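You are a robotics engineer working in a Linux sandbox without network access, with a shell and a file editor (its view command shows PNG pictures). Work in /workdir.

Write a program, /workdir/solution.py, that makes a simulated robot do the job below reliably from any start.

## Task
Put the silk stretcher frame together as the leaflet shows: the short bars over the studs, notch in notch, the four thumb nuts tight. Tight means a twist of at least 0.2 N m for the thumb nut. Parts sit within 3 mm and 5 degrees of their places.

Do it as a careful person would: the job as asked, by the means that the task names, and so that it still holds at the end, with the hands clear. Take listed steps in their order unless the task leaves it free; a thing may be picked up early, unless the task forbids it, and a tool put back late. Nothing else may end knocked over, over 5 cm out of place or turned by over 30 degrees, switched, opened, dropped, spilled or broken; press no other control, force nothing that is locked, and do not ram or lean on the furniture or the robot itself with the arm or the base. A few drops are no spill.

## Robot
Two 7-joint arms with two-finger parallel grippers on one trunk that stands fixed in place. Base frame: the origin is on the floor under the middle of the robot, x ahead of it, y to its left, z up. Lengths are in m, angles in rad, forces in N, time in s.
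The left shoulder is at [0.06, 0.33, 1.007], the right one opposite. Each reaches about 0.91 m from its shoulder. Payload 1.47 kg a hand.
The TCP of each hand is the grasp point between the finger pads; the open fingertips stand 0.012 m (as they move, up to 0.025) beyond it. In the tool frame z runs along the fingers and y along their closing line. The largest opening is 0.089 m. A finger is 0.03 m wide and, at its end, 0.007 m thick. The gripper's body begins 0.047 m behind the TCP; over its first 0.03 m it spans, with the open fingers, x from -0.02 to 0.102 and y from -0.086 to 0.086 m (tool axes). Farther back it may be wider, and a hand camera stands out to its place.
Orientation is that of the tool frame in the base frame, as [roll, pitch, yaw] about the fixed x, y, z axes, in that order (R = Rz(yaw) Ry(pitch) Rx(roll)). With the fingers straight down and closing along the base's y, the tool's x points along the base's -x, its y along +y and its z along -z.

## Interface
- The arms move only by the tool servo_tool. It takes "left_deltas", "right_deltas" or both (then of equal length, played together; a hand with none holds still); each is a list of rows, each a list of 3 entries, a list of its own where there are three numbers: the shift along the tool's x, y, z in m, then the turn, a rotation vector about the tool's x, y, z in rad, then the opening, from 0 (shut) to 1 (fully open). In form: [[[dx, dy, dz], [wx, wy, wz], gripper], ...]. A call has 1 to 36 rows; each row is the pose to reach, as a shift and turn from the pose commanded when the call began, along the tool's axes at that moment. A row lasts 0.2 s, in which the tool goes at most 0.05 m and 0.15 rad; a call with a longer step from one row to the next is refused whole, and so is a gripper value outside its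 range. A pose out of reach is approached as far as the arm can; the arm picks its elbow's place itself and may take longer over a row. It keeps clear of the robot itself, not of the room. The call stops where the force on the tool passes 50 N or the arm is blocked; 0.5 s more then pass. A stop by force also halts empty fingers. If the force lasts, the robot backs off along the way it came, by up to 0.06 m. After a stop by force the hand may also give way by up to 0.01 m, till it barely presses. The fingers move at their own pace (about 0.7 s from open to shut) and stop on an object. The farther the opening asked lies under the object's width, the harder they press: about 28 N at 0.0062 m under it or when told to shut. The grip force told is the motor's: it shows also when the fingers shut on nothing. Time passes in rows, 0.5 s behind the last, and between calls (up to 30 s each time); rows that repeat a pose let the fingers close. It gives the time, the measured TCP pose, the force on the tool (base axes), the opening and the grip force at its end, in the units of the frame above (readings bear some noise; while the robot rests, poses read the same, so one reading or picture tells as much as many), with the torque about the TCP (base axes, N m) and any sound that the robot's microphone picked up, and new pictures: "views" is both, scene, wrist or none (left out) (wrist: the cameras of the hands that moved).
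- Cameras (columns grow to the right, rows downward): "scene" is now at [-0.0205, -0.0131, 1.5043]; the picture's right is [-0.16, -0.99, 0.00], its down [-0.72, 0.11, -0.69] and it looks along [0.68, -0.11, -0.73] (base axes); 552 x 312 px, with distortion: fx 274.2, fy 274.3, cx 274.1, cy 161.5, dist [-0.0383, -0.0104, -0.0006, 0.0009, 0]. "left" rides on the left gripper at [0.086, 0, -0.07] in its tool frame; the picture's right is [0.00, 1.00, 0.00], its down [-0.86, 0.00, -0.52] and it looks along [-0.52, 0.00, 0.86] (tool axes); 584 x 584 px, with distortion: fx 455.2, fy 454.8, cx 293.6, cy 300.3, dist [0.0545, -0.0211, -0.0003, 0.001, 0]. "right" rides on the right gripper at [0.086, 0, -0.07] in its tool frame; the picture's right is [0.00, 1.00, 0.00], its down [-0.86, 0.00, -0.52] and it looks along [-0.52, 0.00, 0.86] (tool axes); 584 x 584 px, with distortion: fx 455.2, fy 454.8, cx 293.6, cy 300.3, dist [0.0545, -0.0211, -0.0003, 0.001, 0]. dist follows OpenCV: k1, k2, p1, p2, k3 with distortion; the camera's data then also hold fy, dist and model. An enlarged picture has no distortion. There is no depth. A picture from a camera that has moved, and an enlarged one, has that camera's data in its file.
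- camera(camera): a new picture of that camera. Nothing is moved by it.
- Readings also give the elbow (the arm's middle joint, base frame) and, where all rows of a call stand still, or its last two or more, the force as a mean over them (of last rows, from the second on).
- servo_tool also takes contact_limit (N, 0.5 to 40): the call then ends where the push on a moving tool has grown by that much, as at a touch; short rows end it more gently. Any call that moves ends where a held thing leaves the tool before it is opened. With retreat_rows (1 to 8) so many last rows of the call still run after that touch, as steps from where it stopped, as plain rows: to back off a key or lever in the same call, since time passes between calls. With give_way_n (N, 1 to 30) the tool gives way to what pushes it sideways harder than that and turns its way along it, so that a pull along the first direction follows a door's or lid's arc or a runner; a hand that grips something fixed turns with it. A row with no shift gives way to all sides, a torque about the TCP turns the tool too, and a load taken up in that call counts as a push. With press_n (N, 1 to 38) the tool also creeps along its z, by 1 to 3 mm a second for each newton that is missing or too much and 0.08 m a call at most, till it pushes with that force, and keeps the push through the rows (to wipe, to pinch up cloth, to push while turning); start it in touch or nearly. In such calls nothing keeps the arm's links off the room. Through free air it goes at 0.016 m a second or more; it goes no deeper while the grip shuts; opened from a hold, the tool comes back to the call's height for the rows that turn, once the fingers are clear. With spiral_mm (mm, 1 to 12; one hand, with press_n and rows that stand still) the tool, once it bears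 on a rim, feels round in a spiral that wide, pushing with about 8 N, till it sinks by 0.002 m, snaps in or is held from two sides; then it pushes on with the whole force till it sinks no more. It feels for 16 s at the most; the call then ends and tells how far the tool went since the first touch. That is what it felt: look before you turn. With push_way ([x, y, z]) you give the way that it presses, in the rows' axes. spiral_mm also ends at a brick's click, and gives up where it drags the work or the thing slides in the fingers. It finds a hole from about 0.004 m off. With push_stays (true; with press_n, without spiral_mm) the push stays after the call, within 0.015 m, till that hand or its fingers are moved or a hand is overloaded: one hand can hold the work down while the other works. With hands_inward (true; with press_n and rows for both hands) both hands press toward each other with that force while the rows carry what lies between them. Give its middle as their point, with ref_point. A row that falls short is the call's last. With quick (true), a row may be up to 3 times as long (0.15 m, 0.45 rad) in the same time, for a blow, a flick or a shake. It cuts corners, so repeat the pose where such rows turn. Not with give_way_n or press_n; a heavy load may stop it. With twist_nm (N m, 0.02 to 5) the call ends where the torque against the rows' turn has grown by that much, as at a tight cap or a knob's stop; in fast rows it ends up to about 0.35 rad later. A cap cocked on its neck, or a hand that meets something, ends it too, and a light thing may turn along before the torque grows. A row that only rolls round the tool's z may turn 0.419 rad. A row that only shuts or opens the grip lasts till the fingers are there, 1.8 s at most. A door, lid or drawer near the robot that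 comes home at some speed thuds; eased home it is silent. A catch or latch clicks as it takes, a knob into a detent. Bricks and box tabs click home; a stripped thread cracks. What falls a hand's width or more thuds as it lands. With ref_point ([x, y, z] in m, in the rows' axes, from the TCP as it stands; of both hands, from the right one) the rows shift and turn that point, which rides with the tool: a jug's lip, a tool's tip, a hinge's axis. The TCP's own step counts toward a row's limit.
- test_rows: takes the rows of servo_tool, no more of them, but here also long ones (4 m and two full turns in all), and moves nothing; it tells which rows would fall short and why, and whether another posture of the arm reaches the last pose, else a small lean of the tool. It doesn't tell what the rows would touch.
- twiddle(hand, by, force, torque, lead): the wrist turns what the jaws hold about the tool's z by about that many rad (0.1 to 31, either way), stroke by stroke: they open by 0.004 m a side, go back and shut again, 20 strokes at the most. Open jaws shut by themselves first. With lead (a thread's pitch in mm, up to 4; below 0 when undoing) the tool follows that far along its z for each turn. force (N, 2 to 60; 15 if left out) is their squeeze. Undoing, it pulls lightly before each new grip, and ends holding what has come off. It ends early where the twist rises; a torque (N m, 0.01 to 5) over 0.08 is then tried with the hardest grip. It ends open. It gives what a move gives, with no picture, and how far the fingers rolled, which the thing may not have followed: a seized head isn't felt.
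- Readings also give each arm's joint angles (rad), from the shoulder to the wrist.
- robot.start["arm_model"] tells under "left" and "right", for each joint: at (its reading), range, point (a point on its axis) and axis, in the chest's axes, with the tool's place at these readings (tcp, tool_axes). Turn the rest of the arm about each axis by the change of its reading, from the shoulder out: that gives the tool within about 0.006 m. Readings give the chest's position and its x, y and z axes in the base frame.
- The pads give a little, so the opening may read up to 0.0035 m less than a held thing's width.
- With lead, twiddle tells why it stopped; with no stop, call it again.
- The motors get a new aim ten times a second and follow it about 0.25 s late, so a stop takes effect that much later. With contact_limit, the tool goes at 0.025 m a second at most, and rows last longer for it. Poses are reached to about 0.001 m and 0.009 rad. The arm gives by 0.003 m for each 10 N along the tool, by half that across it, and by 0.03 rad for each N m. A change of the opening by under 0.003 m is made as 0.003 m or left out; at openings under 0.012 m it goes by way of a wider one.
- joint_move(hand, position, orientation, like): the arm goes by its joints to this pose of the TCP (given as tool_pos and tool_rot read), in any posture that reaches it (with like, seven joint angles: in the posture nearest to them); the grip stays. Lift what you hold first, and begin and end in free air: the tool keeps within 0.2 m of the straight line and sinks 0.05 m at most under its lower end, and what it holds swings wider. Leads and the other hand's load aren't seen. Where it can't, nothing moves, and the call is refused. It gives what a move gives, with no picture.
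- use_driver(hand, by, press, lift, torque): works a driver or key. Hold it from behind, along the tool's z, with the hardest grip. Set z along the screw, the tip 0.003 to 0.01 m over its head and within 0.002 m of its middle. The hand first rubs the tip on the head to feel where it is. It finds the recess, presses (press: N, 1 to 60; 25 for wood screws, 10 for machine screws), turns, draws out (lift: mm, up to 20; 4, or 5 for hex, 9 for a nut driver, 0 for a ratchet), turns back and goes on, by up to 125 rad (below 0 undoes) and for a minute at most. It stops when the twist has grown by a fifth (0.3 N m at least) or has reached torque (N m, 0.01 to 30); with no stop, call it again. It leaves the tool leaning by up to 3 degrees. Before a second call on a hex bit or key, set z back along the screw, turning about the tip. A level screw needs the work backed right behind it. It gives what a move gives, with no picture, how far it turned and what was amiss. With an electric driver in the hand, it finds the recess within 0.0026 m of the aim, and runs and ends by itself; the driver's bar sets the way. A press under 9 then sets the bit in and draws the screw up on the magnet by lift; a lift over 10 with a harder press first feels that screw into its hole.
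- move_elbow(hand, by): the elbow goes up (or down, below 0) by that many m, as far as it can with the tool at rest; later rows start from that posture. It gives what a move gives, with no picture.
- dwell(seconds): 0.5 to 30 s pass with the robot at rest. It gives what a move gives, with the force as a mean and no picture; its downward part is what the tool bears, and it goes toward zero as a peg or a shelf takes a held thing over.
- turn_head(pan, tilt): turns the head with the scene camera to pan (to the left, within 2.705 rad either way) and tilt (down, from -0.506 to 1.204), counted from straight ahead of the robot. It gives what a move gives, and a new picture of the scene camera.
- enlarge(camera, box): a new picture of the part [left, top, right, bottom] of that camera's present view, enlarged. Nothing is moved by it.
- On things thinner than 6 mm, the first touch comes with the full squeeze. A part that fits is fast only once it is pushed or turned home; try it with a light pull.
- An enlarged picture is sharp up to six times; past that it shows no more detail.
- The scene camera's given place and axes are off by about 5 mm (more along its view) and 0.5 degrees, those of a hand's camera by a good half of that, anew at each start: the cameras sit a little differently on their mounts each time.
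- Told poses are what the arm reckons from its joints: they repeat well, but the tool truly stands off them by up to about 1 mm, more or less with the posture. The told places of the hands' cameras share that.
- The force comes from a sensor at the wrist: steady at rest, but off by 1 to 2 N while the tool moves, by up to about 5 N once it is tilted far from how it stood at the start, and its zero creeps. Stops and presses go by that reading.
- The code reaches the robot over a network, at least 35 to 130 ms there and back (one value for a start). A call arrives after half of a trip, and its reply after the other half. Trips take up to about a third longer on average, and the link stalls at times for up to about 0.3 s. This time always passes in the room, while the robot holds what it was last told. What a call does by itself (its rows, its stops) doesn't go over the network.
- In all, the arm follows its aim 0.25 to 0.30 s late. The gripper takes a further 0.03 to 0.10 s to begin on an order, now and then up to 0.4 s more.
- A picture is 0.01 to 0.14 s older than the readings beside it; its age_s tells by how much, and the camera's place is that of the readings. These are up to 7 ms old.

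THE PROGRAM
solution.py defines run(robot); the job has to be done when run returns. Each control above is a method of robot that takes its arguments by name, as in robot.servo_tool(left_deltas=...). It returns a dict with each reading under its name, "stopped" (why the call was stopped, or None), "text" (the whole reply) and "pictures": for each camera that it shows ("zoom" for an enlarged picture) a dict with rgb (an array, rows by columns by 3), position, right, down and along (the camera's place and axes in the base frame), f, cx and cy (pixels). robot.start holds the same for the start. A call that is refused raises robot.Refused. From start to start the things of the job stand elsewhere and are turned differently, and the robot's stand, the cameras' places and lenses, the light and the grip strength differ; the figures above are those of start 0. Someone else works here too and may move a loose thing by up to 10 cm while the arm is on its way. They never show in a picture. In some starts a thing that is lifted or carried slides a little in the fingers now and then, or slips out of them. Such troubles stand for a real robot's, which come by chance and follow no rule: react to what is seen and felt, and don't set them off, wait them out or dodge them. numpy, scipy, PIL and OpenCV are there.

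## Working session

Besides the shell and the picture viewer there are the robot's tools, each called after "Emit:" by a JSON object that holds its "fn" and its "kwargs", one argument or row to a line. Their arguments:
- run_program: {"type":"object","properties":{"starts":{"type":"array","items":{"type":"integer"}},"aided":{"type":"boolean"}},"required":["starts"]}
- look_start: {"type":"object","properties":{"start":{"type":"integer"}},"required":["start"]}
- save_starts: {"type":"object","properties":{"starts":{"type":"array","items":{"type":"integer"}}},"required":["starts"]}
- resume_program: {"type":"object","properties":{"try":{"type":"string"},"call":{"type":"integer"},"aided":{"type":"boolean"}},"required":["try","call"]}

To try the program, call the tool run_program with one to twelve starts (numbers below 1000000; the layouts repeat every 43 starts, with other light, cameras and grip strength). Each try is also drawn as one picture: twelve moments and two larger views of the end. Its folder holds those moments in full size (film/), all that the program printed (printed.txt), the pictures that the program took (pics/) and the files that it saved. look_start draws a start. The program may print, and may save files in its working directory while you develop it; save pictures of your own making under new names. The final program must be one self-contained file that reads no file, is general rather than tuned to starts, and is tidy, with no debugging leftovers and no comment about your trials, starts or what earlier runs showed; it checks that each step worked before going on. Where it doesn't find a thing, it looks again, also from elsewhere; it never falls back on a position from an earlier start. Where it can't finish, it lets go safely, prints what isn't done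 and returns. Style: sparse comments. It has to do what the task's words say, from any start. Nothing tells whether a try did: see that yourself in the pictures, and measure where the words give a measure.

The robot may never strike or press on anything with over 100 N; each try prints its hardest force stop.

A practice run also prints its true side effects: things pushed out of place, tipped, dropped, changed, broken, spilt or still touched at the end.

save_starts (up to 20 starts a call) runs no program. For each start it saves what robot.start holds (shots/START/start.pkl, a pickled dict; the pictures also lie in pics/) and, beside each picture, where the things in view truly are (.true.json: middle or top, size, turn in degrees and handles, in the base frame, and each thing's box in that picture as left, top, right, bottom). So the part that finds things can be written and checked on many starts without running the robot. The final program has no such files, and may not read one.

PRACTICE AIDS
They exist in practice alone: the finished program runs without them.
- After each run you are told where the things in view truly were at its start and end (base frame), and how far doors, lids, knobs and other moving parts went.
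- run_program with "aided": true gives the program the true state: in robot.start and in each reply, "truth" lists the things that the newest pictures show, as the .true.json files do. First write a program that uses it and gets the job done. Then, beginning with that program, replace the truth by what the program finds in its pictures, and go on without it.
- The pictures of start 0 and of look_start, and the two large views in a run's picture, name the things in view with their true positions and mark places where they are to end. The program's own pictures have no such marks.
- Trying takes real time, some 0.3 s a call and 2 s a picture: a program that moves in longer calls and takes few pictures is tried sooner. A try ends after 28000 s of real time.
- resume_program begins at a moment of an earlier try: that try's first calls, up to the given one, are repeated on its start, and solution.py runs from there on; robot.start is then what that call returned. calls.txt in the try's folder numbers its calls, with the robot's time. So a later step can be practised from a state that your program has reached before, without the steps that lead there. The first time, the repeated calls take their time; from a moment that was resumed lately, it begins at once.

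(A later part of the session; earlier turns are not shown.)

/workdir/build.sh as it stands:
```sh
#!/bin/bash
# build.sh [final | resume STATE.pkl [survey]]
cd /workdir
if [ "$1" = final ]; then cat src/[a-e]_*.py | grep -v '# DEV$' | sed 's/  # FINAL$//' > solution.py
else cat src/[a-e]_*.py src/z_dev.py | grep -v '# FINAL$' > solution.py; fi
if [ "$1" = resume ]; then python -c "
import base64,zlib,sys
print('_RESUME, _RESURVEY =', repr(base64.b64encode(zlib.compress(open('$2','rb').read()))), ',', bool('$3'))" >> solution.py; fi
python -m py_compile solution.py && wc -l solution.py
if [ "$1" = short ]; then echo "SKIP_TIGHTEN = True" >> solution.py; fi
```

```bash
cd /workdir && ./build.sh final && grep -n "note(\|dev_\|DEV\|SKIP\|FINAL\|open(\|pickle\|truth" solution.py; python -m pyflakes solution.py 2>&1 | head; sed -n 1,330p solution.py
```

```text
1771 solution.py
python3.13: No module named pyflakes
"""Assembles the silk stretcher frame: two long bars, two short bars, four thumb nuts."""
import itertools
from collections import namedtuple

import cv2
import numpy as np
from scipy import ndimage
from scipy.optimize import linear_sum_assignment
from scipy.spatial.transform import Rotation

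# Parts (m). A part's frame lies under its middle, with x along a bar.
HALF_LENGTH = {"long": 0.15, "short": 0.10, "nut": 0.0135}
HEIGHT = {"long": 0.018, "short": 0.018, "nut": 0.015}
COUNT = {"long": 2, "short": 2, "nut": 4}
NAME = {"long": "long bar", "short": "short bar", "nut": "thumb nut"}
BARS = ("long", "short")
HALF_WIDTH = 0.014
HALF_NOTCH, EDGE_ROUNDING = 0.0145, 0.0002
STUD_AT, STUD_TOP, STUD_RADIUS = 0.115, 0.028, 0.003
HOLE_AT, HOLE_RADIUS = 0.065, 0.0038
JOINT_AT = {"long": STUD_AT, "short": HOLE_AT}
NUT_RADIUS, NUT_BORE = 0.0132, 0.00325
COLLAR_RADIUS, COLLAR_HEIGHT, COLLAR_BORE = 0.008, 0.005, 0.0035
THREAD_START, THREAD_LEAD = 0.0235, 0.001 / (2 * np.pi)
TWIST_NEEDED, TWIST_WANTED = 0.24, 0.3
# Angles (rad) by which the joints give.
NOTCH_PLAY, TIGHTENING_TWIST = 0.008, 0.007

# Heights count from the bench top. Its rough height serves until each arm has measured it.
BENCH_HEIGHT = 0.9
TRAVEL, FINGER_ROOM = 0.078, 0.019
# Where the hands look from, in two rounds: beyond the bench's edge, outward, height, wrist angle.
STATIONS = (((0.07, 0.3, 0.25, -2.6), (0.07, 0.11, 0.25, -2.6)),
            ((0.13, 0.02, 0.2, -2.3), (0.15, 0.22, 0.2, -2.6), (0.12, 0.44, 0.22, 2.6)))
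BOARD_COLOUR = np.array([160.0, 125.0, 95.0], np.float32)

# Robot
FULL_OPENING, LOOK_OPENING, STROKE_OPENING = 0.089, 0.055, 0.038
TIP_LENGTH = 0.0253
WRIST_BACK, WRIST_ASIDE, ARM_LENGTH = 0.247, 0.076, 0.649
WRIST_RANGE, GREATEST_LEAN = 2.7, 1.15
CAMERA_AT = np.array([0.0863, 0.0, -0.07])
# Corners of the hand in its own axes, and the ground that the closed fingers need beside a part.
HAND = np.array([(x, way * y, z) for way in (1, -1) for x, y, z in (
    (0.015, 0.03, 0.02), (-0.015, 0.03, 0.02), (0.02, 0.068, -0.04), (-0.02, 0.068, -0.04), (0.035, 0.051, -0.08),
    (-0.035, 0.051, -0.08), (-0.06, 0.025, -0.1), (0.108, 0.022, -0.055), (0.06, 0.022, -0.06), (0.0, 0.05, -0.16))])
FINGERS = np.array(list(itertools.product(np.linspace(-0.015, 0.015, 7), (-0.024, -0.019, -0.014, 0.014, 0.019, 0.024), [0.0])))
DOWN = np.diag([-1.0, 1.0, -1.0])
UP = np.array([0.0, 0.0, 1.0])


class Setback(Exception):
    """A step did not go as planned; the scene has to be looked at again."""


def turn(vector):
    return Rotation.from_rotvec(vector).as_matrix()


def rot_z(angle):
    return turn([0.0, 0.0, angle])


def wrap(angle, period=2 * np.pi):
    return (angle + period / 2) % period - period / 2


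def heading(angle):
    return np.array([np.cos(angle), np.sin(angle), 0.0])


def tool_axes(yaw, lean=0.0):
    """Fingers down; the camera sits opposite `yaw`, and `lean` tips the hand about its closing line."""
    return rot_z(yaw) @ turn([0.0, lean, 0.0]) @ DOWN


def apart(one, other):
    """Distance seen from above."""
    return np.linalg.norm(np.asarray(one)[..., :2] - np.asarray(other)[..., :2], axis=-1)


def nearest(points, point):
    return points[np.argmin(apart(points, point))]


def without(things, *unwanted):
    return [thing for thing in things if all(thing is not other for other in unwanted)]


X, Y, Z, YAW, PITCH, ROLL = range(6)
LIGHT, BRASS, WARM, WOOD = range(4)


class Part:
    def __init__(self, kind, pos, yaw=0.0, pitch=0.0, roll=0.0):
        self.kind, self.state = kind, np.array([*pos, yaw, pitch, roll], float)

    pos = property(lambda self: self.state[:3])
    yaw = property(lambda self: self.state[YAW])
    pitch = property(lambda self: self.state[PITCH])
    roll = property(lambda self: self.state[ROLL])
    tilt = property(lambda self: np.arccos(self.axes()[2, 2]))
    middle = property(lambda self: self.point(0.0, 0.0, 0.01 if self.kind == "nut" else 0.009))

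    def copy(self):
        return Part(self.kind, self.pos, *self.state[YAW:])

    def axes(self):
        (c, cp, cr), (s, sp, sr) = np.cos(self.state[YAW:]), np.sin(self.state[YAW:])
        return np.array([[c * cp, -s, c * sp], [s * cp, c, s * sp], [-sp, 0.0, cp]]) @ [[1, 0, 0], [0, cr, -sr], [0, sr, cr]]

    def point(self, along, across=0.0, up=0.0):
        return self.pos + self.axes() @ [along, across, up]

    def heights(self):
        """Its lowest and its highest point, studs aside."""
        along, across, up = self.axes()[2]
        if self.kind == "nut":
            levels, radii = np.array([0.0, COLLAR_HEIGHT, HEIGHT["nut"]]), np.array([COLLAR_RADIUS, NUT_RADIUS, NUT_RADIUS])
            spread = radii * np.hypot(along, across)
        else:
            levels, spread = np.array([0.0, HEIGHT[self.kind]]), abs(along) * HALF_LENGTH[self.kind] + abs(across) * HALF_WIDTH
        return self.pos[2] + (up * levels - spread).min(), self.pos[2] + (up * levels + spread).max()

    def is_perched(self):
        """Whether it lies on something other than the bench; a bar that is not upright counts as well."""
        low, high = self.heights()
        return low > 0.005 if self.kind == "nut" else high > HEIGHT[self.kind] + 0.006 or abs(self.roll) > 0.15

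    def put(self, middle, yaw, pitch, roll=0.0):
        self.state[YAW:] = yaw, pitch, roll
        self.state[:3] += middle - self.middle
        return self

    def rest_at(self, point, level=0.0):
        """Moves it, turned as it is, over the point, so that it rests on this level."""
        self.state[:3] += np.array([*point[:2], level]) - [*self.middle[:2], self.heights()[0]]
        return self

    def square_to(self, yaw):
        """Turns it as fingers do that close across this yaw."""
        if self.kind == "nut":
            up = self.axes()[:, 2]
            return self.put(self.middle, yaw, np.arctan2(up @ heading(yaw), up[2]))
        way, face = np.sign(np.cos(self.yaw - yaw)), round(self.roll / (np.pi / 2)) * np.pi / 2
        return self.put(self.middle, yaw + wrap(self.yaw - yaw, np.pi), way * self.pitch, way * face)

    def settle(self):
        """Rounds a freely fitted pose to lying on a face, where it nearly does. A nut's pitch ends at or below 0."""
        if self.kind == "nut":
            up, face = self.axes()[:, 2], round(self.tilt / (np.pi / 2)) * np.pi / 2
            self.put(self.middle, np.arctan2(-up[1], -up[0]), -(face if abs(self.tilt - face) < 0.2 else self.tilt))
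        elif not self.is_perched():
            self.put(self.middle, self.yaw, 0.0)
        return self if self.is_perched() else self.rest_at(self.middle)

    def distance(self, points):
        """Signed distance of points from the footprint, seen from above."""
        local = (np.asarray(points)[..., :2] - self.middle[:2]) @ rot_z(self.yaw)[:2, :2]
        if self.kind == "nut":
            return np.linalg.norm(local, axis=-1) - HALF_LENGTH["nut"]
        over = np.abs(local) - [HALF_LENGTH[self.kind], HALF_WIDTH]
        return np.linalg.norm(np.maximum(over, 0), axis=-1) + np.minimum(over.max(-1), 0)

    def joints(self):
        """Where a bar's two studs or holes are, at its foot."""
        return np.array([self.point(way * JOINT_AT[self.kind]) for way in (1, -1)])

    def rim(self):
        """Points that cover the footprint's outline."""
        if self.kind == "nut":
            local = ring(HALF_LENGTH["nut"], 12)[:, :2]
        else:
            half = HALF_LENGTH[self.kind]
            local = np.array(list(itertools.product(np.arange(-half, half + 1e-6, 0.01), (-HALF_WIDTH, 0, HALF_WIDTH))))
        return self.middle[:2] + local @ rot_z(self.yaw)[:2, :2].T


def ring(radius, count):
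    angle = np.arange(count) * 2 * np.pi / count
    return radius * np.c_[np.cos(angle), np.sin(angle), np.zeros(count)]


class View:
    """A picture with its camera. `mount` holds corrections to its place (3) and axes (3), and the bench height."""

    def __init__(self, picture, mount):
        self.told_eye = np.array(picture["position"], float)
        self.told_axes = Rotation.from_matrix(np.column_stack([picture[k] for k in ("right", "down", "along")])).as_matrix()
        self.focal = np.array([picture["f"], picture.get("fy", picture["f"])])
        self.centre = np.array([picture["cx"], picture["cy"]])
        self.dist = np.array(picture.get("dist", np.zeros(5)), float)
        self.mount = mount
        rgb = cv2.GaussianBlur(np.asarray(picture["rgb"], np.float32), (0, 0), 0.7)
        red, green, blue = np.moveaxis(rgb, -1, 0)
        brown = (red > 1.08 * green) & (green > 1.05 * blue) & (green > 50) & (green < 1.75 * blue)
        if brown.mean() > 0.02:
            rgb *= BOARD_COLOUR / np.median(rgb[brown & (green <= np.percentile(green[brown], 80))], axis=0)
        red, green, blue = np.moveaxis(rgb, -1, 0)
        warm = 600 * (red - blue) / (red + green + blue + 30)
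        self.layers = np.dstack([(red + green) / 2, 1.5 * (green - blue), warm, np.minimum(warm, 60)])
        black = ((rgb.max(-1) < 95) & (red - blue < 16)).astype(np.uint8)
        labels, _ = ndimage.label(cv2.morphologyEx(black, cv2.MORPH_OPEN, np.ones((5, 5))))
        fingers = np.isin(labels, np.setdiff1d(labels[-1], [0]))
        self.clear = 1 - cv2.dilate(fingers.astype(np.float32), np.ones((11, 11)))

    def camera(self):
        eye = self.told_eye + self.told_axes @ self.mount[:3] - self.mount[6] * UP
        return eye, self.told_axes @ turn(self.mount[3:6])

    def project(self, points):
        eye, axes = self.camera()
        local = (points - eye) @ axes
        depth = np.maximum(local[..., 2], 1e-3)
        x, y = local[..., 0] / depth, local[..., 1] / depth
        k1, k2, p1, p2, k3 = self.dist
        r2 = np.minimum(x * x + y * y, 2.0)
        gain = 1 + r2 * (k1 + r2 * (k2 + r2 * k3))
        bent = np.stack([x * gain + 2 * p1 * x * y + p2 * (r2 + 2 * x * x),
                         y * gain + p1 * (r2 + 2 * y * y) + 2 * p2 * x * y], -1)
        return bent * self.focal + self.centre

    def sees(self, points, others=()):
        """Which points lie in the picture, behind neither a finger nor one of the other parts."""
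        seen = sample(self.clear, self.project(points)) > 0.99
        for other in others:
            top = other.heights()[1]
            for level in (top, top - 0.007, top - 0.014):
                seen &= (points[..., 2] > level + 0.003) | (other.distance(self.at_level(points, level)) > 0.002)
        return seen

    def at_level(self, points, level):
        """Where the lines of sight through the points meet this level."""
        eye = self.camera()[0]
        return eye + (points - eye) * (level - eye[2]) / (points[..., 2:] - eye[2])


def sample(image, pixels):
    """Bilinear samples at an array of (column, row); zero outside the image."""
    flat = np.clip(pixels, -10, 1e4).astype(np.float32).reshape(-1, pixels.shape[-2], 2)
    return cv2.remap(image, flat, None, cv2.INTER_LINEAR).reshape(pixels.shape[:-1] + image.shape[2:])


def edge_rows(points, darker, group, layers=(LIGHT, WOOD), tangent=None, slack=0.0):
    """Rows of: a point on an edge, the way from bright to dark, the tangent, its slack, the layers that show it, its group."""
    darker = np.broadcast_to(darker, points.shape)
    tangent = np.cross(UP, darker) if tangent is None else np.broadcast_to(tangent, points.shape)
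    return np.c_[points, darker, tangent, np.broadcast_to(slack, len(points)), np.tile([*layers, group], (len(points), 1))]


def flank_outline(kind, sign):
    """Edge rows of a bar's side face, the lower edge first. Groups: two long edges, two ends, two notches."""
    top, across = HEIGHT[kind], sign * (HALF_WIDTH - EDGE_ROUNDING)
    xs = np.arange(0.004 - HALF_LENGTH[kind], HALF_LENGTH[kind] - 0.002, 0.003)
    outside = np.abs(np.abs(xs) - JOINT_AT[kind]) - HALF_NOTCH
    for group, way in enumerate((-1, 1)):
        cut = (outside < 0) & ((kind == "long") == (way > 0))
        points = np.c_[xs, np.full(len(xs), across), np.where(cut, top / 2, group * top)]
        rows = edge_rows(points, way * UP, group, tangent=heading(0.0))
        rows[cut, -1] = 4 + (xs[cut] < 0)
        yield rows[np.abs(outside) > 0.002]
        notch_foot = top / 2 * (kind == "long")
        for x, darker, low, high in ((HALF_LENGTH[kind], 1, 0.0, top), (JOINT_AT[kind] - HALF_NOTCH, 1, notch_foot, notch_foot + top / 2),
                                     (JOINT_AT[kind] + HALF_NOTCH, -1, notch_foot, notch_foot + top / 2)):
            wall = np.linspace([way * x, across, low + 0.0015], [way * x, across, high - 0.0015], 8)
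            yield edge_rows(wall, way * darker * heading(0.0), 2 + group, tangent=UP)


def bar_outline(kind, eye, up):
    """Edge rows of a bar's lit faces, in its own frame, as are `eye` and `up`. Groups: two sides, two ends, two joints."""
    def line(start, end, darker, group, count):
        points = np.linspace([*start, top], [*end, top], count)
        # Of a side face that looks narrow, the upper or the lower edge may show.
        strip = (eye - points) @ darker * top / max(eye[2], 0.03)
        is_narrow = (strip > 0) & (strip < 0.02 * np.linalg.norm(eye - points, axis=1))
        points[is_narrow, 2] = top / 2
        return edge_rows(points, darker, group, slack=is_narrow * strip / 2)

    if abs(up[1]) > 0.85:
        yield from flank_outline(kind, np.sign(up[1]))
        return
    top, half = HEIGHT[kind], HALF_WIDTH - EDGE_ROUNDING
    for group, sign in enumerate((1, -1)):
        ahead, aside = np.array([sign, 0, 0]), np.array([0, sign, 0])
        end = sign * (HALF_LENGTH[kind] - EDGE_ROUNDING)
        if up @ aside > 0.12 and eye @ aside > half:
            lower = next(flank_outline(kind, sign))
            lower[:, -1] = group
            yield lower
        else:
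            yield line((-0.096, sign * half), (0.096, sign * half), aside, group, 49)
        yield line((end, -0.011), (end, 0.011), ahead, 2 + group, 12)
        if kind == "short":
            yield edge_rows(ring(HOLE_RADIUS, 20) + [sign * HOLE_AT, 0, top], -ring(1, 20), 4 + group, (LIGHT, LIGHT))
            continue
        for way in (1, -1):
            wall = sign * (STUD_AT - way * (HALF_NOTCH + EDGE_ROUNDING))
            yield edge_rows(np.linspace([wall, -0.011, top], [wall, 0.011, top], 8), way * ahead, 2 + group)
            yield line((sign * 0.133, way * half), (sign * 0.147, way * half), way * aside * sign, 2 + group, 6)
        foot = STUD_AT * ahead
        away = np.arctan2(*(foot - eye)[1::-1])
        for flank in (heading(away + np.pi / 2), heading(away - np.pi / 2)):
            shank = foot + STUD_RADIUS * flank + np.outer(np.linspace(0.021, 0.026, 5), UP)
            yield edge_rows(shank, -flank, 4 + group, (WARM, LIGHT), UP + heading(away))
        cap = np.array([heading(away + angle) for angle in np.linspace(-1.1, 1.1, 9)])
        yield edge_rows(foot + STUD_RADIUS * cap + (STUD_TOP - 0.001) * UP, -cap, 4 + group, (WARM, LIGHT))


def nut_outline(eye, tilt):
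    """Edge rows of a nut seen from `eye`, in the nut's frame. Groups: rim, bore, collar."""
    def silhouette(points, tangent, outward, group):
        """Those of the points that the nut's other step neither hides nor backs."""
        radius, low, high = steps[not group]
        ahead = (np.linspace(low, high, 8)[:, None, None] - points[:, 2:]) / (sight[2] + 1e-9)
        bare = apart(points + ahead * sight, (0, 0)).min(0) > radius + 0.0008
        normal = np.cross(np.broadcast_to(tangent, points.shape), sight)
        normal *= np.sign((normal * outward).sum(1, keepdims=True)) / (np.linalg.norm(normal, axis=1, keepdims=True) + 1e-9)
        return edge_rows(points, normal, group, (BRASS, BRASS), tangent)[bare]

    top, radial = HEIGHT["nut"], ring(1, 48)
    steps = (NUT_RADIUS, COLLAR_HEIGHT, top), (COLLAR_RADIUS, 0.0, COLLAR_HEIGHT - 0.001)
    sight = (eye - top / 2 * UP) / np.linalg.norm(eye - top / 2 * UP)
    near = radial @ sight > 0
    if abs(sight[2]) > 0.3:
        bore = ring(NUT_BORE, 20) + top * UP if sight[2] > 0 else ring(COLLAR_BORE, 20) + 0.0007 * UP
        yield edge_rows(bore, -ring(1, 20), 1, (BRASS, LIGHT))
    if tilt < 0.3:
        yield edge_rows(NUT_RADIUS * radial + top * UP, radial, 0, (BRASS, LIGHT))
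    elif tilt > np.pi - 0.3:
        yield edge_rows(NUT_RADIUS * radial + COLLAR_HEIGHT * UP, radial, 0, (BRASS, LIGHT))
```

```bash
cd /workdir && sed -n 330,740p solution.py
```

```text
        yield edge_rows(NUT_RADIUS * radial + COLLAR_HEIGHT * UP, radial, 0, (BRASS, LIGHT))
        yield edge_rows(COLLAR_RADIUS * radial, radial, 2, (BRASS, LIGHT))[radial @ sight > 0.12]
    else:
        for radius, level, facing, group in ((NUT_RADIUS, top, 1, 0), (NUT_RADIUS, COLLAR_HEIGHT, -1, 0), (COLLAR_RADIUS, 0.0, -1, 2)):
            outer = radial[near != (facing * sight[2] > 0)]
            yield silhouette(radius * outer + level * UP, np.cross(UP, outer), outer + facing * UP, group)
        for way in (1, -1):
            flank = heading(np.arctan2(sight[1], sight[0]) + way * np.pi / 2)
            yield silhouette(NUT_RADIUS * flank + np.outer(np.linspace(0.006, 0.014, 5), UP), UP, flank, 0)


class Edges:
    """The visible edge points of a part in one view, and where the picture shows them."""

    def __init__(self, part, view, others=()):
        self.part, self.view = part, view
        axes = part.axes()
        eye = (view.camera()[0] - part.pos) @ axes
        rows = np.vstack(list(nut_outline(eye, part.tilt) if part.kind == "nut" else bar_outline(part.kind, eye, axes[2])))
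        rows = rows[view.sees(part.pos + rows[:, :3] @ axes.T, others)]
        self.local, self.layers, self.group = rows[:, :3], rows[:, 10:12].astype(int), rows[:, 12].astype(int)
        points = part.pos + self.local @ axes.T
        self.pixels = view.project(points)
        darker, tangent = (view.project(points + 1e-4 * rows[:, k:k + 3] @ axes.T) - self.pixels for k in (3, 6))
        normal = tangent[:, ::-1] * [1, -1] / (np.linalg.norm(tangent, axis=1, keepdims=True) + 1e-12)
        self.scale = np.abs((darker * normal).sum(1)) / 1e-4 + 1e-6
        self.normal = normal * np.sign((darker * normal).sum(1))[:, None]
        self.found = self.in_view = np.zeros(len(rows), bool)
        self.sigma, self.slack = np.hypot(0.35, 0.00012 * self.scale), rows[:, 9] * self.scale

    def predicted(self):
        return self.view.project(self.part.pos + self.local @ self.part.axes().T)

    def drop(self, pixels, reach):
        """How much darker it gets across the edge at `pixels` (..., point, 2), over `reach` pixels each way."""
        gap = self.normal * reach[:, None]
        fall = sample(self.view.layers, pixels - gap) - sample(self.view.layers, pixels + gap)
        index = np.arange(len(self.local))
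        fall = np.maximum(fall[..., index, self.layers[:, 0]], fall[..., index, self.layers[:, 1]])
        return fall * (sample(self.view.clear, pixels) > 0.99)

    def snap(self, span):
        """Moves each point to the strongest edge within `span` metres."""
        if not len(self.local):
            return self
        steps = np.linspace(-1, 1, 25)
        reach = np.maximum(span * self.scale, 2.0) + self.slack
        offsets = steps[:, None] * reach
        window = self.pixels + offsets[..., None] * self.normal
        fall = self.drop(window, np.clip(0.0004 * self.scale, 1.0, 2.0))
        best = np.argmax(fall * (1 - 0.3 * steps[:, None] ** 2), axis=0)
        index = np.arange(len(best))
        peak = fall[best, index]
        weight = np.maximum(fall - 0.6 * peak, 0) * (np.abs(offsets - offsets[best, index]) < 2.5)
        shift = (weight * offsets).sum(0) / (weight.sum(0) + 1e-9)
        self.pixels = self.pixels + self.normal * (shift - np.clip(shift, -self.slack, self.slack))[:, None]
        self.found = (peak > 7) & (best > 0) & (best < len(steps) - 1)
        self.in_view = self.found | (sample(self.view.clear, window) > 0.99).all(axis=0)
        return self

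    def misfit(self):
        return ((self.predicted() - self.pixels) * self.normal).sum(1) / self.sigma

    def support(self, *groups):
        """Share of the visible points (of these groups) that the picture bears out; None if too few are in view."""
        chosen = self.in_view & np.isin(self.group, groups or self.group)
        if chosen.sum() < 8:
            return None
        return float((self.found & (np.abs(self.misfit()) < 3.0))[chosen].mean())


def adjust(matches, knobs, rounds=4):
    """Robust least squares. A knob is ([(array, index), ...], spread of its prior)."""
    def shift(slots, amount):
        for array, index in slots:
            array[index] += amount

    def residuals():
        return np.concatenate([m.misfit()[m.found] for m in matches])

    prior = np.array([spread for _, spread in knobs]) ** -2.0
    moved = np.zeros(len(knobs))
    for _ in range(rounds):
        base = residuals()
        if len(base) < 6:
            return
        columns = []
        for slots, _ in knobs:
            shift(slots, 1e-5)
            columns.append((residuals() - base) / 1e-5)
            shift(slots, -1e-5)
        slope = np.array(columns)
        weight = 1 / (1 + (base / max(1.5, 1.5 * np.median(np.abs(base)))) ** 2)
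        step = -np.linalg.solve((slope * weight) @ slope.T + np.diag(prior), (slope * weight) @ base + prior * moved)
        moved += step
        for (slots, _), amount in zip(knobs, step):
            shift(slots, amount)


def search(part, view, others, along, across, swing=0.0):
    """Moves the part to the best of a grid of poses, up to so far along it, across it and round."""
    edges = Edges(part, view, others)
    if len(edges.local) < 12:
        return
    moves = np.zeros((3, 6))
    moves[:2, :3], moves[2, YAW] = rot_z(part.yaw).T[:2], 1.0
    slopes = []
    for move in moves:
        part.state += 1e-5 * move
        slopes.append((edges.predicted() - edges.pixels) / 1e-5)
        part.state -= 1e-5 * move
    grid = np.array(list(itertools.product(*[np.arange(-round(half / step), round(half / step) + 1) * step
                                             for half, step in ((along, 0.0012), (across, 0.0012), (swing, 0.012))])))
    fall = edges.drop(edges.pixels + np.tensordot(grid, np.array(slopes), 1), np.maximum(0.0011 * edges.scale, 1.3) + edges.slack)
    part.state += grid[np.argmax(np.clip(fall, -10, 45) @ np.where(edges.group < 2, 1.0, 2.0))] @ moves


def locate(guess, view, reach=0.006, others=(), free=()):
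    """Fits a part near `guess` to a view. Gives its Edges, whose part holds the fitted pose."""
    part = guess.copy()
    is_bar = part.kind != "nut"
    if reach:
        search(part, view, others, reach, reach, min(6 * reach, 0.06) * is_bar)
    knobs = [([(part.state, index)], 0.003 if index <= Z else 0.03) for index in (X, Y, *((YAW,) if is_bar else ()), *free)]
    for span in (0.002, 0.0012, 0.0008):
        edges = Edges(part, view, others).snap(span)
        adjust([edges], knobs, 2)
    if is_bar and edges.found[edges.group >= 2].sum() < 6:
        along = part.axes()[:, 0]
        part.state[:3] -= (part.pos - guess.pos) @ along * along
    return edges


class Grid:
    """The bench seen from above: rows run along x, columns along y."""
    STEP = 0.002
    xs, ys = np.arange(0.2, 0.9, STEP), np.arange(-0.75, 0.7, STEP)
    points = np.stack(np.meshgrid(xs, ys, indexing="ij"), -1)

    @classmethod
    def lookup(cls, field, points):
        cells = (np.asarray(points)[..., :2] - cls.points[0, 0]) / cls.STEP
        return ndimage.map_coordinates(field, np.moveaxis(cells, -1, 0), order=1, mode="nearest")

    @classmethod
    def depth(cls, mask):
        """How far each cell lies inside the mask (below 0: outside)."""
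        return (ndimage.distance_transform_edt(mask) - ndimage.distance_transform_edt(~mask)) * cls.STEP

    @classmethod
    def flatten(cls, view, level):
        """The view's layers on the plane at `level`, and how sharply each cell is seen (0 where it is not)."""
        points = np.dstack([cls.points, np.full(cls.points.shape[:2], level)])
        pixels = view.project(points)
        eye = view.camera()[0]
        sharpness = (eye[2] - level) / np.linalg.norm(points - eye, axis=-1) ** 3
        return sample(view.layers, pixels), sharpness * (sample(view.clear, pixels) > 0.99)

    @classmethod
    def mosaic(cls, views, level):
        layers, sharpness = zip(*[cls.flatten(view, level) for view in views])
        best = np.argmax(sharpness, axis=0)
        merged = np.take_along_axis(np.array(layers), best[None, ..., None], 0)[0]
        return merged * (np.max(sharpness, axis=0) > 0)[..., None]


class Board:
    """The bare brown strip of the bench that the parts lie on."""

    def __init__(self, views):
        votes = np.zeros((2,) + Grid.points.shape[:2])
        for view in views:
            layers, sharpness = Grid.flatten(view, 0.0)
            votes += [sharpness * (layers[..., WARM] > 60) * (layers[..., LIGHT] > 40), sharpness]
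        labels, count = ndimage.label(ndimage.binary_opening(votes[0] > 0.4 * votes[1], iterations=3))
        if not count:
            raise Setback("the bench is not in view")
        mask = ndimage.binary_fill_holes(labels == 1 + np.argmax(np.bincount(labels.ravel())[1:]))
        self.front = np.median(Grid.xs[np.argmax(mask, 0)[mask.any(0)]])
        right = np.percentile(Grid.ys[np.argmax(mask, 1)[mask.any(1)]], 30)
        behind = ~mask & (Grid.points[..., 0] > self.front + 0.2) & (Grid.points[..., 1] > right + 0.04)
        self.inside, self.free = Grid.depth(mask), -Grid.depth(behind)

    def margin(self, points):
        return Grid.lookup(self.inside, points).min(-1)

    def room(self, points):
        """Distance of the points from whatever stands behind the strip; the leaflet there leans back."""
        return Grid.lookup(self.free, points - points[..., 2:] * [0.3, 0.0, 0.0]).min(-1)


def peaks(score, floor, apart, limit):
    top = (score == ndimage.maximum_filter(score, apart)) & (score > floor)
    cells = np.argwhere(top)
    return cells[np.argsort(-score[top])[:limit]]


def bar_candidates(views, near, level):
    """Places and directions in which a bright ridge of a bar's width runs for 0.2 m."""
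    layers = Grid.mosaic(views, level)
    light = np.where(layers[..., WARM] > 30, layers[..., LIGHT], BOARD_COLOUR[:2].mean())
    rows, columns = light.shape
    size = int(np.hypot(rows, columns)) + 1
    best, best_yaw = np.zeros_like(light), np.zeros_like(light)
    for degrees in range(0, 180, 3):
        warp = cv2.getRotationMatrix2D((columns / 2, rows / 2), degrees, 1.0)
        warp[:, 2] += [(size - columns) / 2, (size - rows) / 2]
        turned = cv2.warpAffine(light, warp, (size, size))
        inner = np.minimum(*(np.roll(cv2.blur(turned, (3, 5)), k, 0) for k in (3, -3)))
        outer = np.maximum(*(np.roll(cv2.blur(turned, (3, 3)), k, 0) for k in (10, -10)))
        ridge = np.clip(inner - outer, 0, 35)
        beyond = cv2.blur(ridge, (9, 1))
        score = cv2.blur(ridge, (99, 1)) - 0.1 * (np.roll(beyond, 56, 1) + np.roll(beyond, -56, 1))
        score = cv2.warpAffine(score, warp, (columns, rows), flags=cv2.INTER_LINEAR | cv2.WARP_INVERSE_MAP)
        best_yaw[score > best] = np.pi / 2 - np.radians(degrees)
        best = np.maximum(best, score)
    return [(np.array([*Grid.points[i, j], 0.0]), best_yaw[i, j]) for i, j in peaks(best * near, 14, 13, 14)]


def ring_mean(image, inner, outer):
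    radius = np.hypot(*np.mgrid[-11:12, -11:12]) * Grid.STEP
    band = (radius >= inner) & (radius < outer)
    return cv2.filter2D(np.ascontiguousarray(image), -1, band / band.sum())


def disc_candidates(view, near):
    """Places of a yellow or glaring disc with a darker bore."""
    layers, sharpness = Grid.flatten(view, HEIGHT["nut"])
    score = np.max([ring_mean(image, 0.005, 0.012) - np.maximum(ring_mean(image, 0.015, 0.021), ring_mean(image, 0, 0.0025))
                    for image in (layers[..., BRASS], layers[..., LIGHT])], axis=0)
    return [[*Grid.points[i, j], 0.0] for i, j in peaks(score * near * (sharpness > 0), 18, 9, 14)]


def brassiness(view, level):
    """How deep the yellow is within a nut's size of each place: about 0.75 for brass, under 0.5 for wood."""
    layers, sharpness = Grid.flatten(view, level)
    return ring_mean(layers[..., BRASS] / (layers[..., LIGHT] + 20) * (sharpness > 0), 0.003, 0.013)


def credibility(edges):
    """0 to 1: how well the fit shows a part of just this kind."""
    seen = [share for share in map(edges.support, range(6)) if share is not None]
    least, usual = (2, 2) if edges.part.kind == "nut" else (3, 6)
    if len(seen) < least:
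        return 0.0
    return float(np.mean(seen) * min(1.0, 0.3 + 1.5 * min(seen)) * min(1.0, len(seen) / usual) ** 0.25)


def borne_out(edges):
    """Whether an expected part is there, judged by what is in view of it."""
    outline, details = ((0,), (1, 2)) if edges.part.kind == "nut" else ((0, 1), (2, 3, 4, 5))
    shares = (edges.support(*outline), 0.45), (edges.support(*details), 0.35)
    verdicts = [share > floor for share, floor in shares if share is not None]
    return bool(verdicts) and all(verdicts)


def most_telling(part, views, others=()):
    return sorted(views, key=lambda view: -np.sqrt(Edges(part, view, others).scale).sum())[:2]


def best_fit(guess, views, reach, others=(), free=()):
    return max((locate(guess, view, reach, others, free) for view in most_telling(guess, views, others)), key=credibility)


def fit_freely(part, views, others=()):
    """Fits the whole pose of a part to several views at once. Gives how credible it is in each."""
    turns = (PITCH, ROLL) if part.kind == "nut" else (YAW, PITCH, ROLL)
    knobs = [([(part.state, index)], 0.005 if index <= Z else 0.1) for index in (X, Y, Z, *turns)]
    for span in (0.003, 0.002, 0.0012, 0.0008):
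        matches = [Edges(part, view, others).snap(span) for view in views]
        adjust(matches, knobs, 2)
    return [credibility(edges) for edges in matches]


def credible(fits):
    """The fits that show a part, the best first."""
    return sorted((edges for edges in fits if credibility(edges) > 0.72), key=lambda edges: -credibility(edges) - 1e-5 * edges.scale.mean())


def flat_bar_fits(views, board):
    return credible([best_fit(Part(kind, pos, yaw), views, 0.006, (), (Z, PITCH))
                     for pos, yaw in bar_candidates(views, board.inside > -0.02, HEIGHT["long"]) for kind in BARS])


def upright_nut_fits(views, board):
    return credible([locate(Part("nut", pos), view, 0.003) for view in views for pos in disc_candidates(view, board.inside > -0.006)])


def admit(parts, part):
    """Adds the part to the list, unless it is there already or its kind is complete."""
    def coincides(other):
        if "nut" in (part.kind, other.kind):
            return part.kind == other.kind and apart(part.middle, other.middle) < 0.014
        return other.distance(part.pos) < 0.004 and abs(wrap(part.yaw - other.yaw, np.pi)) < 0.3 and abs(part.pos[2] - other.pos[2]) < 0.012

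    if lacks(parts, part.kind) and not any(map(coincides, parts)):
        parts.append(part)


def lacks(parts, *kinds):
    return any(sum(part.kind == kind for part in parts) < COUNT[kind] for kind in kinds)


def flat_parts(views, board):
    """The parts that lie upright on the bench; this much can be told before the cameras are calibrated."""
    parts = []
    for edges in flat_bar_fits(views, board) + upright_nut_fits(views, board):
        admit(parts, locate(Part(edges.part.kind, edges.part.pos * [1, 1, 0], edges.part.yaw), edges.view, 0.004).part)
    return parts


def still_there(part, views, others):
    edges = best_fit(part, views, 0.008, others)
    if borne_out(edges) and credibility(edges) > 0.6:
        part.state[:] = edges.part.state
        return True
    return False


def bar_hints(views, board, parts):
    """Rough poses that may show a bar other than the known ones, the likeliest first."""
    hints = []
    for pos, yaw in bar_candidates(views, board.inside > -0.02, 0.024):
        spine = pos + np.outer(np.linspace(-0.09, 0.09, 19), heading(yaw))
        covered = [bar.distance(spine) < 0.006 for bar in parts + hints if bar.kind in BARS]
        if np.mean(np.any(covered, axis=0)) < 0.6:
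            hints.append(Part("short", pos, yaw))
    return hints


def bar_guesses(hint, view, parts):
    """Poses of the missing bars that would show in the view as the hint does, flat ones first."""
    lifts = (0.0, 0.012, 0.024, 0.036)
    attitudes = [*itertools.product((0.0, 0.28, -0.28), lifts, lifts), *itertools.product((np.pi / 2, -np.pi / 2), lifts[:2], lifts[:2])]
    for (roll, *rises), kind in itertools.product(attitudes, [kind for kind in BARS if lacks(parts, kind)]):
        top = Part(kind, np.zeros(3), roll=roll).rest_at(np.zeros(3)).heights()[1]
        one, other = (view.at_level(hint.point(way * HALF_LENGTH[kind], 0.0, 0.024), rise + top) for way, rise in zip((1, -1), rises))
        pitch = np.arctan2(rises[1] - rises[0], 2 * HALF_LENGTH[kind])
        bar = Part(kind, np.zeros(3), np.arctan2(*(one - other)[1::-1]), pitch, roll).rest_at((one + other) / 2, min(rises))
        search(bar, view, parts, 0.0, 0.009, 0.07)
        search(bar, view, parts, 0.04, 0.0)
        yield bar


def nut_hints(views, board, parts):
    """Rough places that may show a nut other than the known ones, the likeliest first."""
    clues = [(credibility(edges), edges.part.middle, edges.view) for edges in upright_nut_fits(views, board)]
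    for view in views:
        brass = brassiness(view, 0.012) * (board.inside > -0.025)
        clues += [(brass[i, j], np.array([*Grid.points[i, j], 0.012]), view) for i, j in peaks(brass, 0.48, 9, 6)]
    hints = []
    for _, point, view in sorted(clues, key=lambda clue: -clue[0]):
        is_known = any(apart(view.at_level(point, nut.middle[2]), nut.middle) < 0.016 for nut in parts if nut.kind == "nut")
        if not is_known and all(apart(point, hint.pos) > 0.02 for hint in hints):
            hints.append(Part("nut", point * [1, 1, 0]))
    return hints


def nut_guesses(hint, views, parts):
    """Poses of a nut on the yellowest spot near the hint, at several heights and lying in any way."""
    attitudes = [(0.0, 0.0), (0.0, -np.pi), *itertools.product(np.arange(12) * np.pi / 6, (-0.8, -np.pi / 2, -2.35))]
    near = apart(Grid.points, hint.middle) < 0.03
    for nut in (part for part in parts if part.kind == "nut"):
        near &= apart(Grid.points, nut.middle) > 0.02
    for level in (0.0, 0.012, 0.024):
        brass, view = max(((brassiness(view, level + 0.011) * near, view) for view in views), key=lambda pair: pair[0].max())
        spot = Grid.points[np.unravel_index(np.argmax(brass), brass.shape)] if brass.max() > 0.48 else hint.middle
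        for yaw, pitch in attitudes:
            nut = Part("nut", np.zeros(3), yaw, pitch).rest_at(spot, level)
            search(nut, view, parts, 0.006, 0.006)
            yield nut


def make_out(hint, views, parts):
    """The part that close views show near the hint, however it lies; None if there is none."""
    if hint.kind == "nut":
        guesses = nut_guesses(hint, views, parts)
    else:
        view = most_telling(hint, views)[0]
        ridges = [Part("short", *ridge) for ridge in bar_candidates([view], hint.distance(Grid.points) < 0.01, 0.024)]
        alike = [ridge for ridge in ridges if abs(wrap(ridge.yaw - hint.yaw, np.pi)) < 0.2]
        guesses = bar_guesses((alike + [hint])[0], view, parts)
    best, best_score = None, 0.55
    for part in guesses:
        score = np.mean(fit_freely(part, views, parts))
        if score > best_score and part.heights()[0] > -0.004:
            best, best_score = part, score
    return best and best.settle()


def calibrate(parts, views):
    """Fits the views' common mount together with the parts. Gives the matches that it rests on."""
    mount = views[0].mount
    matches, knobs = [], [([(mount, index)], spread) for index, spread in enumerate([0.004] * 3 + [0.01] * 3 + [0.02])]
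    for part in parts:
        fits = [locate(part, view, 0.012, without(parts, part), (Z, PITCH)) for view in views]
        fits = [edges for edges in fits if credibility(edges) > 0.55]
        if fits:
            part.state[[X, Y]] = np.mean([edges.part.pos[:2] for edges in fits], axis=0)
            for edges in fits:
                edges.part = part
            matches += fits
            knobs += [([(part.state, index)], spread) for index, spread in ((X, 0.02), (Y, 0.02), (YAW, 0.1))]
    if matches:
        adjust(matches, knobs, 8)
        for span in (0.0012, 0.0008):
            matches = [Edges(edges.part, edges.view).snap(span) for edges in matches]
            adjust(matches, knobs, 3)
    return matches
```

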